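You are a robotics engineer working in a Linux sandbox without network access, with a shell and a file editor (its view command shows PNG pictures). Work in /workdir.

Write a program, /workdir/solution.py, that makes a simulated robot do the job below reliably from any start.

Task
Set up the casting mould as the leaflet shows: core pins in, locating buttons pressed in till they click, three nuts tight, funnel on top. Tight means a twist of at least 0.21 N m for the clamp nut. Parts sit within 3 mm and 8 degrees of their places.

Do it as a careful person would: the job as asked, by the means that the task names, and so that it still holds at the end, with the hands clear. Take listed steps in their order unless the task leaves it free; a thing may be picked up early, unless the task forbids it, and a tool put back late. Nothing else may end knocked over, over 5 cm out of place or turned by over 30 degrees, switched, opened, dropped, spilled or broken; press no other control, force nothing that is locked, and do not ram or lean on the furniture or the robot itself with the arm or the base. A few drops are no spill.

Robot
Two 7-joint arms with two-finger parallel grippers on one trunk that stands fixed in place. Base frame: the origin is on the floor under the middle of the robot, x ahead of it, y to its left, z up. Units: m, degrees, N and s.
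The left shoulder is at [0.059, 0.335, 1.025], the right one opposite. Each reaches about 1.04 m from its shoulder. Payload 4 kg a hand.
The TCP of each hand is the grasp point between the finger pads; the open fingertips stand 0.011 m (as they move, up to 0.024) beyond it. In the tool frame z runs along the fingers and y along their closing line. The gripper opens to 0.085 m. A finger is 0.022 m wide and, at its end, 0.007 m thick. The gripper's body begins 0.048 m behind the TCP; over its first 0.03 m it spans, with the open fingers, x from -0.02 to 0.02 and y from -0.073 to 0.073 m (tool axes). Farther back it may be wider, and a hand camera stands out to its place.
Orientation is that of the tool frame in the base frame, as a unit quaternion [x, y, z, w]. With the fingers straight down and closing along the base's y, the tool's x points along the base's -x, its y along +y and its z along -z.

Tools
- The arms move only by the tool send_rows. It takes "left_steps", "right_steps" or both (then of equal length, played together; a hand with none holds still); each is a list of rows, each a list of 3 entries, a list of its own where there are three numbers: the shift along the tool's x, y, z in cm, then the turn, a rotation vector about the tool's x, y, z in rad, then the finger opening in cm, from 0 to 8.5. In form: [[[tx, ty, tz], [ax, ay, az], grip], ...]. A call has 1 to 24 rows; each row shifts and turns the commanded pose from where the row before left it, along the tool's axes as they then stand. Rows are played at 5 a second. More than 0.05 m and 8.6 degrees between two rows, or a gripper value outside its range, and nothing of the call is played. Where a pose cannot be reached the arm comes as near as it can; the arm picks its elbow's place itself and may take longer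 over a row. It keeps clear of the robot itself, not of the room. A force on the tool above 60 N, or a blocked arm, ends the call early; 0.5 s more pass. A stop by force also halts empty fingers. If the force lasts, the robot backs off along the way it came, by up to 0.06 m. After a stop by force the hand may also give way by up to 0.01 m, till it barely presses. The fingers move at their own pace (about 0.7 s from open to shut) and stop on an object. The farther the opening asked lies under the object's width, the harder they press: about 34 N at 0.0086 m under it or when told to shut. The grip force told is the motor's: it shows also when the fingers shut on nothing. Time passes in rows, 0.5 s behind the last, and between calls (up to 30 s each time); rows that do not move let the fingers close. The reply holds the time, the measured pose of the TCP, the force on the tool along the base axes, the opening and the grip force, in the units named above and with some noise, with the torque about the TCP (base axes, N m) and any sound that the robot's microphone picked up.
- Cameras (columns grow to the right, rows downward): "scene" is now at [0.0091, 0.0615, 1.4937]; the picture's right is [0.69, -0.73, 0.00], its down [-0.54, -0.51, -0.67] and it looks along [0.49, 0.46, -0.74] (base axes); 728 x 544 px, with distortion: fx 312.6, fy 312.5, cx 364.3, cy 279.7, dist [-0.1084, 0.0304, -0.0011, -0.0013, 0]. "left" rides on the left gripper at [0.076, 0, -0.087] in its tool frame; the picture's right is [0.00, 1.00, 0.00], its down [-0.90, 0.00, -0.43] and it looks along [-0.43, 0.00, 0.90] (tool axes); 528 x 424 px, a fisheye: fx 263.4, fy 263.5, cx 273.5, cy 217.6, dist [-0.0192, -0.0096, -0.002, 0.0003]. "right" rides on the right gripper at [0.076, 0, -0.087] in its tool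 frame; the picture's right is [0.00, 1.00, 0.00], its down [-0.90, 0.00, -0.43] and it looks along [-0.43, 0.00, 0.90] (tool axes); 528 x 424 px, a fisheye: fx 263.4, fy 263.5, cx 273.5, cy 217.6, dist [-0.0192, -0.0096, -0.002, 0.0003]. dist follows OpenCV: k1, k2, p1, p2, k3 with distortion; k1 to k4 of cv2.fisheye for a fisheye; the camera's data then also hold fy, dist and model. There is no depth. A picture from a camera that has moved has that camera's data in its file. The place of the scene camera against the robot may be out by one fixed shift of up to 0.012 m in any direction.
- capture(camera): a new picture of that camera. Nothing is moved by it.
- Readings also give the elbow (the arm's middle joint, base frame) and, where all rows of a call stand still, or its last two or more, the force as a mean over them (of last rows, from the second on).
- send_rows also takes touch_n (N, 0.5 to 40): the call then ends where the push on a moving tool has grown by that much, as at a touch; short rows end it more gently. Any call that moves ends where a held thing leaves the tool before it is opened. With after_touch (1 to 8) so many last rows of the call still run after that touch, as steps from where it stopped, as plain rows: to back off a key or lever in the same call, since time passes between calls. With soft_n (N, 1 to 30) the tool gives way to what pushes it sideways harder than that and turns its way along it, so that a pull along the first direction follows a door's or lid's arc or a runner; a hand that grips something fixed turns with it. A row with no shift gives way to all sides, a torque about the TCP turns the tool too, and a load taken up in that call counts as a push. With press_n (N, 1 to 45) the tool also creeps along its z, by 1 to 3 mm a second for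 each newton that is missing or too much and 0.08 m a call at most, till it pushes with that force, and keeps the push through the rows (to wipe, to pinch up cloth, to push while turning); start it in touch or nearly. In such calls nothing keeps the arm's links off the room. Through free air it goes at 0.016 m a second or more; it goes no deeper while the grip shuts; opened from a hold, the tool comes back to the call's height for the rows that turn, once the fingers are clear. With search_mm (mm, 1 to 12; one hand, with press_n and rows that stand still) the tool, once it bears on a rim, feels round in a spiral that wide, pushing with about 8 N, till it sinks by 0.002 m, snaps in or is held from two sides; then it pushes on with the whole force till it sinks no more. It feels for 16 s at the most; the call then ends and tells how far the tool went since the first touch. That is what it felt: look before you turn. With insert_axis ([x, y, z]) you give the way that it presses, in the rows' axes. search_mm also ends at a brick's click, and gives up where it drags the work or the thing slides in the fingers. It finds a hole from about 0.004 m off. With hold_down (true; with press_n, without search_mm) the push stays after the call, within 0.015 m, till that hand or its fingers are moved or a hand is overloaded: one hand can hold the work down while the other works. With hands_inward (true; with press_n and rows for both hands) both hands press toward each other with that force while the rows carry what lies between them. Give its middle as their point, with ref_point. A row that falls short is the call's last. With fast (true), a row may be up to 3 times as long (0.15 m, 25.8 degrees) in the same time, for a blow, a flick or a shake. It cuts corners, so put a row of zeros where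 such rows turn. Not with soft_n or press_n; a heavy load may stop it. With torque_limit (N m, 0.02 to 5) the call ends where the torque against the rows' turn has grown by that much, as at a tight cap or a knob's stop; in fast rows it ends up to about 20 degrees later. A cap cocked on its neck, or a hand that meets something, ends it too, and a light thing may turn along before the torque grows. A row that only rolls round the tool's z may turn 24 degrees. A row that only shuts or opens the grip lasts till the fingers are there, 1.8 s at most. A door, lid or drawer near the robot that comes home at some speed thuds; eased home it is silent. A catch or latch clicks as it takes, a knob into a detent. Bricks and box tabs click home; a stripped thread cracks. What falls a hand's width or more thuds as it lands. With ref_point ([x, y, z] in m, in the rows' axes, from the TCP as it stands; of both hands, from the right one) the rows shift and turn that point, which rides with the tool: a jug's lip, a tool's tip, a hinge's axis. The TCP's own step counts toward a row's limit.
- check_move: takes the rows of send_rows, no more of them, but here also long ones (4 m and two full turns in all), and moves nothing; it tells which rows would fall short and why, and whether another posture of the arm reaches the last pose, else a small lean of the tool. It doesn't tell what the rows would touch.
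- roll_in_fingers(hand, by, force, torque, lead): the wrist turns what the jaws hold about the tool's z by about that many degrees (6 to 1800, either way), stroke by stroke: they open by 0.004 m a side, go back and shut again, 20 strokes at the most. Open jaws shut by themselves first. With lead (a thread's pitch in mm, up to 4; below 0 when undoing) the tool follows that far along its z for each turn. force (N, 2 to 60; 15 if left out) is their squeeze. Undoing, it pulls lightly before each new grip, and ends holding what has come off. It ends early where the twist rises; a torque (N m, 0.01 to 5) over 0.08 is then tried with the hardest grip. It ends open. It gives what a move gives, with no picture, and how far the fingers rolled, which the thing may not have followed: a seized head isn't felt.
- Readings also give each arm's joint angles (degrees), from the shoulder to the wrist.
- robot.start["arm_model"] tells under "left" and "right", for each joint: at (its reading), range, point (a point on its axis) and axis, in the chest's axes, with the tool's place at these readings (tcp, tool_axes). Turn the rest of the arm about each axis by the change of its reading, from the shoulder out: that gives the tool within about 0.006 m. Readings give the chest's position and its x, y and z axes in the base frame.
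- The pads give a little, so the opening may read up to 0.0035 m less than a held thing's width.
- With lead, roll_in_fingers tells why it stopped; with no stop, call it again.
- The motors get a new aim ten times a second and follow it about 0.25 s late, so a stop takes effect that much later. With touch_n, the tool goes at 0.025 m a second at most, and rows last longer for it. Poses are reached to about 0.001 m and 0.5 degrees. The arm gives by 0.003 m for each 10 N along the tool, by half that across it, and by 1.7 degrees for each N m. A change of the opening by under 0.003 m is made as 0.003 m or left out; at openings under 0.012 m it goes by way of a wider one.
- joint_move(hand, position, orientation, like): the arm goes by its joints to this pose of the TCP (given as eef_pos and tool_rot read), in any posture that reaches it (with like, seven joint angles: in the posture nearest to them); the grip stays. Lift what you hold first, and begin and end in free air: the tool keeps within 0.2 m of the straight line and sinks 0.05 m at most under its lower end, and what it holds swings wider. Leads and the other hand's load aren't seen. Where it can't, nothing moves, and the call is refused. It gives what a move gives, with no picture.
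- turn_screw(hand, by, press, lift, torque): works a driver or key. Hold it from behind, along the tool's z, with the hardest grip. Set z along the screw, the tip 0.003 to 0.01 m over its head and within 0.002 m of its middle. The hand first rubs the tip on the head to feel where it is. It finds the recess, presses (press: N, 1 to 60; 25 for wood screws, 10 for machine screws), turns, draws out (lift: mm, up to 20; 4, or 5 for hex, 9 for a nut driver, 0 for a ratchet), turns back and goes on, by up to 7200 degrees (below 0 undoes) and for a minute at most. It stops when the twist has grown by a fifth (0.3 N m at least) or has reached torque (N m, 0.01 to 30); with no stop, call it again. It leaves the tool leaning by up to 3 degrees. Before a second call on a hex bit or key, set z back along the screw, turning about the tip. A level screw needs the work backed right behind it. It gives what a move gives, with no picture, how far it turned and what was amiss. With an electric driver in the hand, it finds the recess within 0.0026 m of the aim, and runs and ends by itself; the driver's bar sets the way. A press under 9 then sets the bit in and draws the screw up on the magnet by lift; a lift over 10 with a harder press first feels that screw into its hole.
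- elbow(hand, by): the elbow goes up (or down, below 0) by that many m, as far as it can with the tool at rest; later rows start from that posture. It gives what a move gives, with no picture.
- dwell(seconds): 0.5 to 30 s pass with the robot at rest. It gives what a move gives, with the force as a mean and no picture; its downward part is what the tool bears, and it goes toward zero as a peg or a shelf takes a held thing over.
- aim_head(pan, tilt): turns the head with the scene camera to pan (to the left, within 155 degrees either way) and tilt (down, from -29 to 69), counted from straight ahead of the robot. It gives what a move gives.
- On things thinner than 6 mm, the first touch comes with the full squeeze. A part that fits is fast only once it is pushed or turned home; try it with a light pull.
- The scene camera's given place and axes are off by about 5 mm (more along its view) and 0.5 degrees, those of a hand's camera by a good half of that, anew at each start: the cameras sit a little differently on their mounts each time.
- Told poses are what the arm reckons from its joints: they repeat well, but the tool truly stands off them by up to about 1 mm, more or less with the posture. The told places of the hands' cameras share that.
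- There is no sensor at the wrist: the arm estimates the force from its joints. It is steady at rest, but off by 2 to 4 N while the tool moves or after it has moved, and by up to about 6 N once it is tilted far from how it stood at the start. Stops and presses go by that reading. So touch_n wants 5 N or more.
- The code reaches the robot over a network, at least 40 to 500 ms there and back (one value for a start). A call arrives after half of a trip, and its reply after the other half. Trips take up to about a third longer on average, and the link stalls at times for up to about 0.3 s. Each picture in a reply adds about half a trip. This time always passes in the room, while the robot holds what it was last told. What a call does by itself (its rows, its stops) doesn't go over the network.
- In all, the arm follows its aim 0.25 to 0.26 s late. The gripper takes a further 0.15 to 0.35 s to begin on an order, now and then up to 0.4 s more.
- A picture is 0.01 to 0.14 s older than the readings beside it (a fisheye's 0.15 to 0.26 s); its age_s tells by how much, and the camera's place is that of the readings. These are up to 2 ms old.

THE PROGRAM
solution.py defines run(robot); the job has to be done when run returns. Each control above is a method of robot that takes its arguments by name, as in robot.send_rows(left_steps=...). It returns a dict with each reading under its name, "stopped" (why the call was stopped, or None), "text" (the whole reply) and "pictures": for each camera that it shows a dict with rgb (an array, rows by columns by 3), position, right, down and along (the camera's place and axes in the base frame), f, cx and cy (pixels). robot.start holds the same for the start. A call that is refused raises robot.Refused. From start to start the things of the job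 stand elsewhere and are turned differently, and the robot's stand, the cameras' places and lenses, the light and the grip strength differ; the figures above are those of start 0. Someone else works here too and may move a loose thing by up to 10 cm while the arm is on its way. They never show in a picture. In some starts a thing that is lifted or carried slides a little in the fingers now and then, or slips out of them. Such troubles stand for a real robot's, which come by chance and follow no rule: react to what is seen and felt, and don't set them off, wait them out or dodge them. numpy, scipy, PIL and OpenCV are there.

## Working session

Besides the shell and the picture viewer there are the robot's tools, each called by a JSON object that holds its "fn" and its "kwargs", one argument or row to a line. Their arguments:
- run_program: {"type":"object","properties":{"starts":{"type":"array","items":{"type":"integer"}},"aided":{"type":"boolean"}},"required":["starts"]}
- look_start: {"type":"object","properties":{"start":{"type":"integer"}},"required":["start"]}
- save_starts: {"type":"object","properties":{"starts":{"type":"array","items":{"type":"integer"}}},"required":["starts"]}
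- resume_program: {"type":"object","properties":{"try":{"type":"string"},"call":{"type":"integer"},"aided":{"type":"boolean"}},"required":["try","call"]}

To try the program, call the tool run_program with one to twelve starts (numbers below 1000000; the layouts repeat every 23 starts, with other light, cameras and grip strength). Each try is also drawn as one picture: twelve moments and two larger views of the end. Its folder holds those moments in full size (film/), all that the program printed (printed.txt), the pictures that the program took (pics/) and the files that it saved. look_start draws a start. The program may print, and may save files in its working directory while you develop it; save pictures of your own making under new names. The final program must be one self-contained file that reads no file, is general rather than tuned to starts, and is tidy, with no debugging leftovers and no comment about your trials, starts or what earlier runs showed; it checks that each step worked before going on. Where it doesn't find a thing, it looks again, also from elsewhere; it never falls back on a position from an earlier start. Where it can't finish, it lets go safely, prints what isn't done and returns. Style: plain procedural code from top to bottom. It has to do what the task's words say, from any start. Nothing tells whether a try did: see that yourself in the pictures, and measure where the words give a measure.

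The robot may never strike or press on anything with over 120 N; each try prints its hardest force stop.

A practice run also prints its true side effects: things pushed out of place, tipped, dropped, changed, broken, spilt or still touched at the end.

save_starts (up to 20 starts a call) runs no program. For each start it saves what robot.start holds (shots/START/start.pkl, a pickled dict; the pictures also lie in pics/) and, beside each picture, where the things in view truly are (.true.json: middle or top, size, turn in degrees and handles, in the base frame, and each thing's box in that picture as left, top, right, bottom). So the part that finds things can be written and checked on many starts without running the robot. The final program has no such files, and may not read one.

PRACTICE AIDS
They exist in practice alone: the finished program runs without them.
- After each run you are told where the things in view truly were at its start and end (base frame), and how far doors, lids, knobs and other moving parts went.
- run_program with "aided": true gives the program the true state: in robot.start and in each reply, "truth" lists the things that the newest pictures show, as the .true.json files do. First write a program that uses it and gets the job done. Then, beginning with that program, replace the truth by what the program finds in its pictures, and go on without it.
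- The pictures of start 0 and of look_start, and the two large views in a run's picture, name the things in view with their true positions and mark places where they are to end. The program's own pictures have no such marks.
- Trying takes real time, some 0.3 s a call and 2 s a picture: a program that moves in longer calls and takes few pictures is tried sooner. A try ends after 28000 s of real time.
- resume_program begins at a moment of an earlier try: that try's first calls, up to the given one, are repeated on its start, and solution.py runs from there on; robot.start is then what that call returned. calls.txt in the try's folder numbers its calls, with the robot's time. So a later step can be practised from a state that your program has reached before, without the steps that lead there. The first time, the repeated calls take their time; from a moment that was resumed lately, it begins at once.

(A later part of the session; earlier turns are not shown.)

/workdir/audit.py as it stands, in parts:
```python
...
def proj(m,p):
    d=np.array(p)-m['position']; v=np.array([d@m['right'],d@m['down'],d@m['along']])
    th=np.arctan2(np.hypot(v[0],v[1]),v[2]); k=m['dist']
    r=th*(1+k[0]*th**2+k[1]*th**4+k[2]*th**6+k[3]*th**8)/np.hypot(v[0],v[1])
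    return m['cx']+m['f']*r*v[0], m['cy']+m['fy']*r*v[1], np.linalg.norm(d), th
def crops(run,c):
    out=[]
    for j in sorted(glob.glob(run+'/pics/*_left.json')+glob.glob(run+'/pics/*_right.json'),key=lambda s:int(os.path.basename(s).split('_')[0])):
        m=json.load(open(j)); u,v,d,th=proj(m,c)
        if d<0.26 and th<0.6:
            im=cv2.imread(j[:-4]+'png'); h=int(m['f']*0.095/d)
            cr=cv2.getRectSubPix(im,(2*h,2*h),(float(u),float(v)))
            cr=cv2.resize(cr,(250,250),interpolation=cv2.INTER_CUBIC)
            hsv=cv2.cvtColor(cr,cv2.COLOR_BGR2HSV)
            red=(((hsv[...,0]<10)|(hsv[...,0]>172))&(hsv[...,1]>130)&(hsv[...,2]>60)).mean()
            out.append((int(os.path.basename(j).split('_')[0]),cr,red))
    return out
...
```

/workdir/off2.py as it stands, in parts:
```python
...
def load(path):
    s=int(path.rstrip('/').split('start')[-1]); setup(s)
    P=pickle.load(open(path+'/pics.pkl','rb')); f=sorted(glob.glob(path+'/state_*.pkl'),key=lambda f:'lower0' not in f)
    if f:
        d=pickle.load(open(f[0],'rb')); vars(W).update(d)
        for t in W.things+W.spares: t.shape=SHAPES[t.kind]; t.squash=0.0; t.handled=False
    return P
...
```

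```bash
cd /workdir && cat > audit2.py <<'E'
exec(open('audit.py').read().split('rows=[]')[0])
cs={98:(.619,-.138),99:(.619,-.138),100:(.6,-.167),101:(.599,-.121),102:(.619,-.138),103:(.595,-.132),104:(.619,-.138),105:(.611,-.139),106:(.619,-.138)}
tiles=[]
for s,c in cs.items():
    o=crops('runs/062_start%d'%s,(*c,.905))
    i=[i for i,x in enumerate(o) if x[2]>0.15][-1]
    for n,cr,_ in (o[i],o[min(i+3,len(o)-1)],o[-1]):
        cr=cv2.resize(cr,(220,220),interpolation=cv2.INTER_AREA); cv2.putText(cr,'%d #%d'%(s,n),(3,14),0,0.5,(0,255,255),1); tiles.append(cr)
while len(tiles)%6: tiles.append(tiles[0]*0)
cv2.imwrite('v/audit_c.png',np.vstack([np.hstack(tiles[i:i+6]) for i in range(0,len(tiles),6)]))
E
python audit2.py; ls runs/062_start103/pics | grep png | sort -n | head -40 | tr '\n' ' '
```

```text
000_left.png 000_right.png 000_scene.png 006_scene.png 010_left.png 013_left.png 023_left.png 027_left.png 040_right.png 045_right.png 054_right.png 058_right.png 062_right.png 067_right.png 070_right.png 074_right.png 082_right.png 086_right.png 091_left.png 095_left.png 098_left.png 102_left.png 112_right.png 115_right.png 121_left.png 128_right.png 131_right.png 142_right.png 152_right.png 155_right.png 160_right.png 165_right.png 169_right.png 177_left.png 183_left.png 195_left.png 203_right.png 209_right.png 218_right.png 227_right.png 
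```

View /workdir/v/audit_c.png

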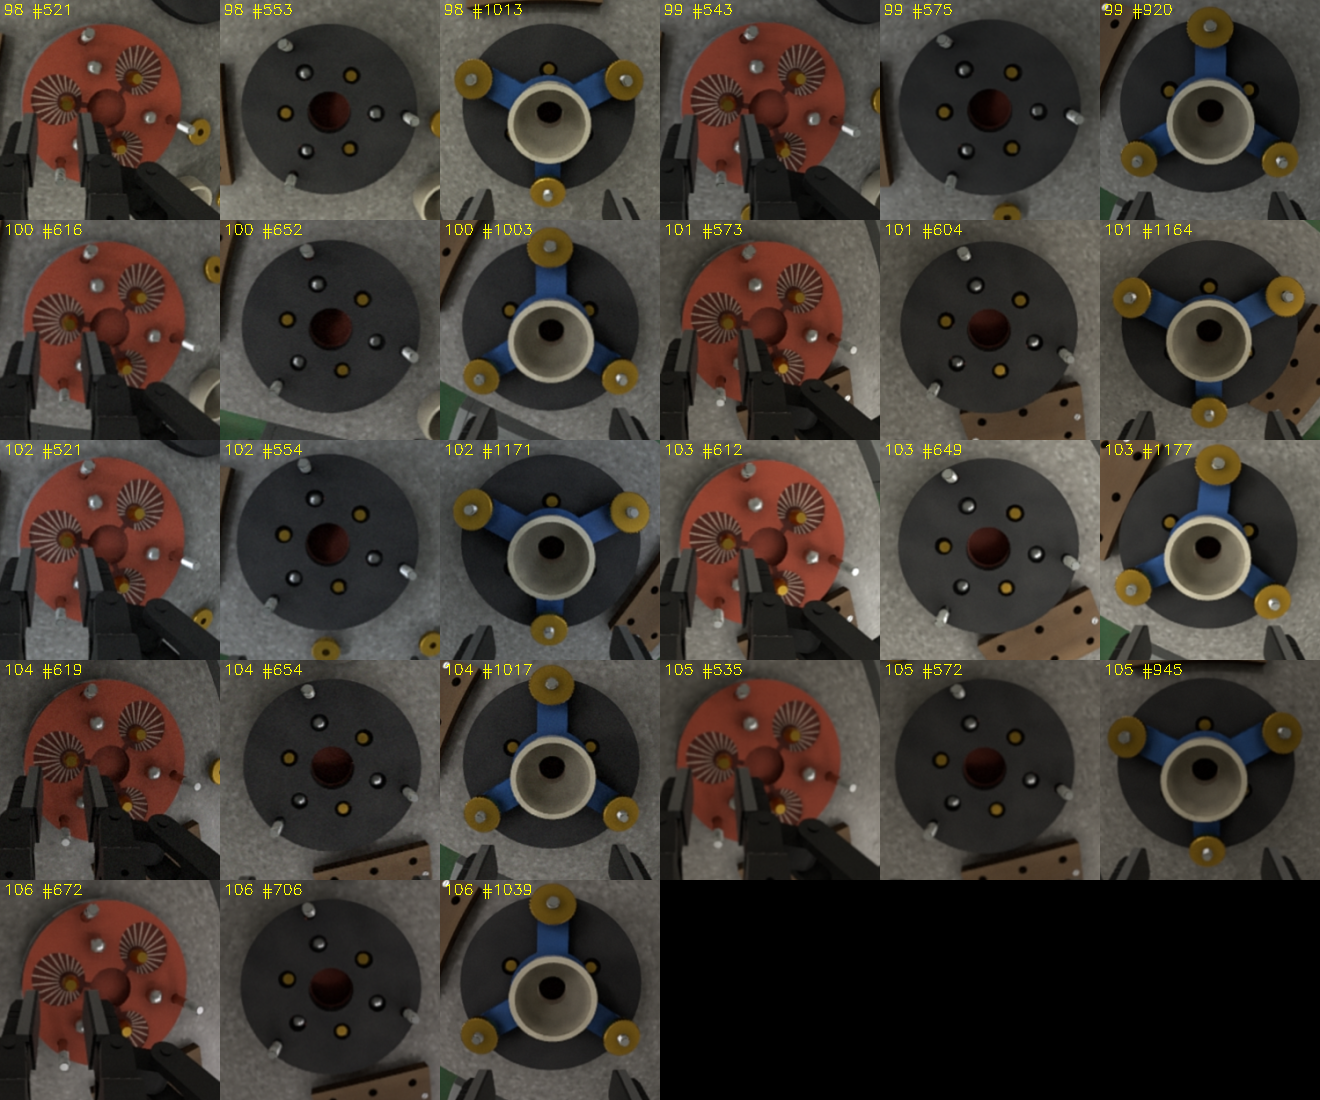

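View /workdir/runs/062_start103/film.png

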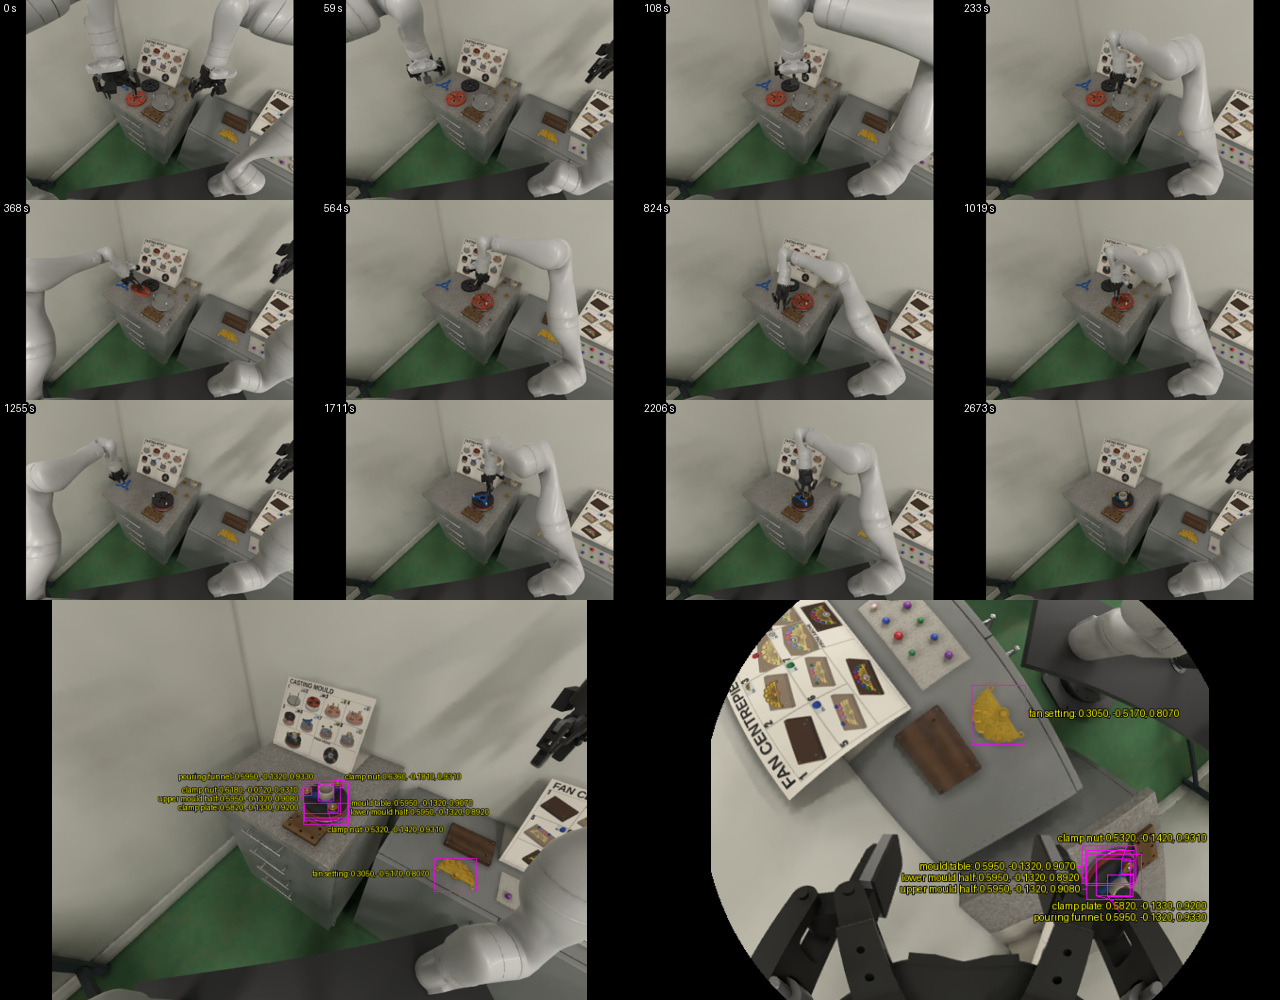

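```bash
cd /workdir && cat > audit3.py <<'E'
exec(open('audit.py').read().split('rows=[]')[0])
tiles=[]
for s in range(84,92):
    run='runs/060_start%d'%s
    js=sorted(glob.glob(run+'/pics/*_left.json')+glob.glob(run+'/pics/*_right.json'),key=lambda s:int(os.path.basename(s).split('_')[0]))
    m=json.load(open(js[-1])); p=np.array(m['position']); a=np.array(m['along']); c=(p+a*(0.93-p[2])/a[2])[:2]
    o=crops(run,(*c,.905))
    i=[i for i,x in enumerate(o) if x[2]>0.15][-1]
    for n,cr,_ in (o[i],o[min(i+3,len(o)-1)],o[-1]):
        cr=cv2.resize(cr,(220,220),interpolation=cv2.INTER_AREA); cv2.putText(cr,'%d #%d'%(s,n),(3,14),0,0.5,(0,255,255),1); tiles.append(cr)
cv2.imwrite('v/audit_d.png',np.vstack([np.hstack(tiles[i:i+6]) for i in range(0,len(tiles),6)]))
E
python audit3.py
for r in runs/06[012]_start*; do cmp -s $r/solution.py solution.py || echo "differs $r"; done; echo compared
grep -nE "open\(|imread|imwrite|pickle|np\.load|np\.save|truth|note\(|import os|TODO|debug|sleep" solution.py; grep -n "print(" solution.py
cat runs/06[012]_start*/printed.txt | grep -v "^A nut" | sed 's/^[a-z]* [0-9]: //' | sort | uniq -c; cat runs/06[012]_start*/printed.txt | grep "^A nut" | awk '{print $6}' | sort -n | sed -n '1p;$p;$='
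```

```text
compared
2071:            print("A nut is tight at %.2f N m." % twist)
2171:            print("%s %d: %s" % (kind, index + 1, trouble))
2187:            print("survey: %s" % trouble)
2202:        print("The mould is set up.")
2204:        print("Not done: %s (%s)" % (", ".join("%s %d" % (kind, index + 1) for kind, index in steps), trouble))
     23 The mould is set up.
      1 the button slipped out of the fingers
      1 the lower slipped out of the fingers
      2 the nut slipped out of the fingers
      2 the pin is no longer where it was
      3 the plate does not go down the studs
      1 the plate is no longer where it was
0.30
0.59
69
```

View /workdir/v/audit_d.png

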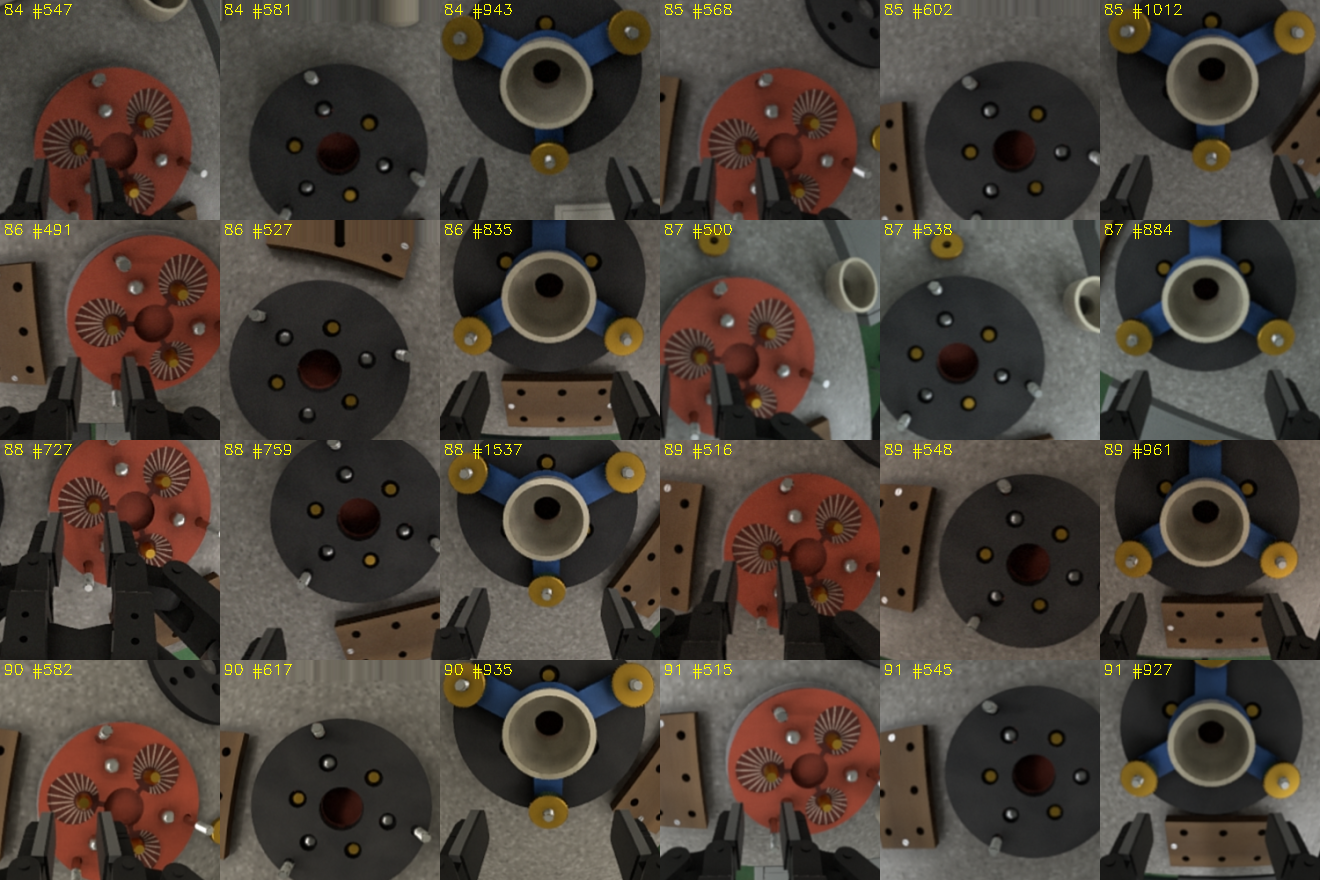

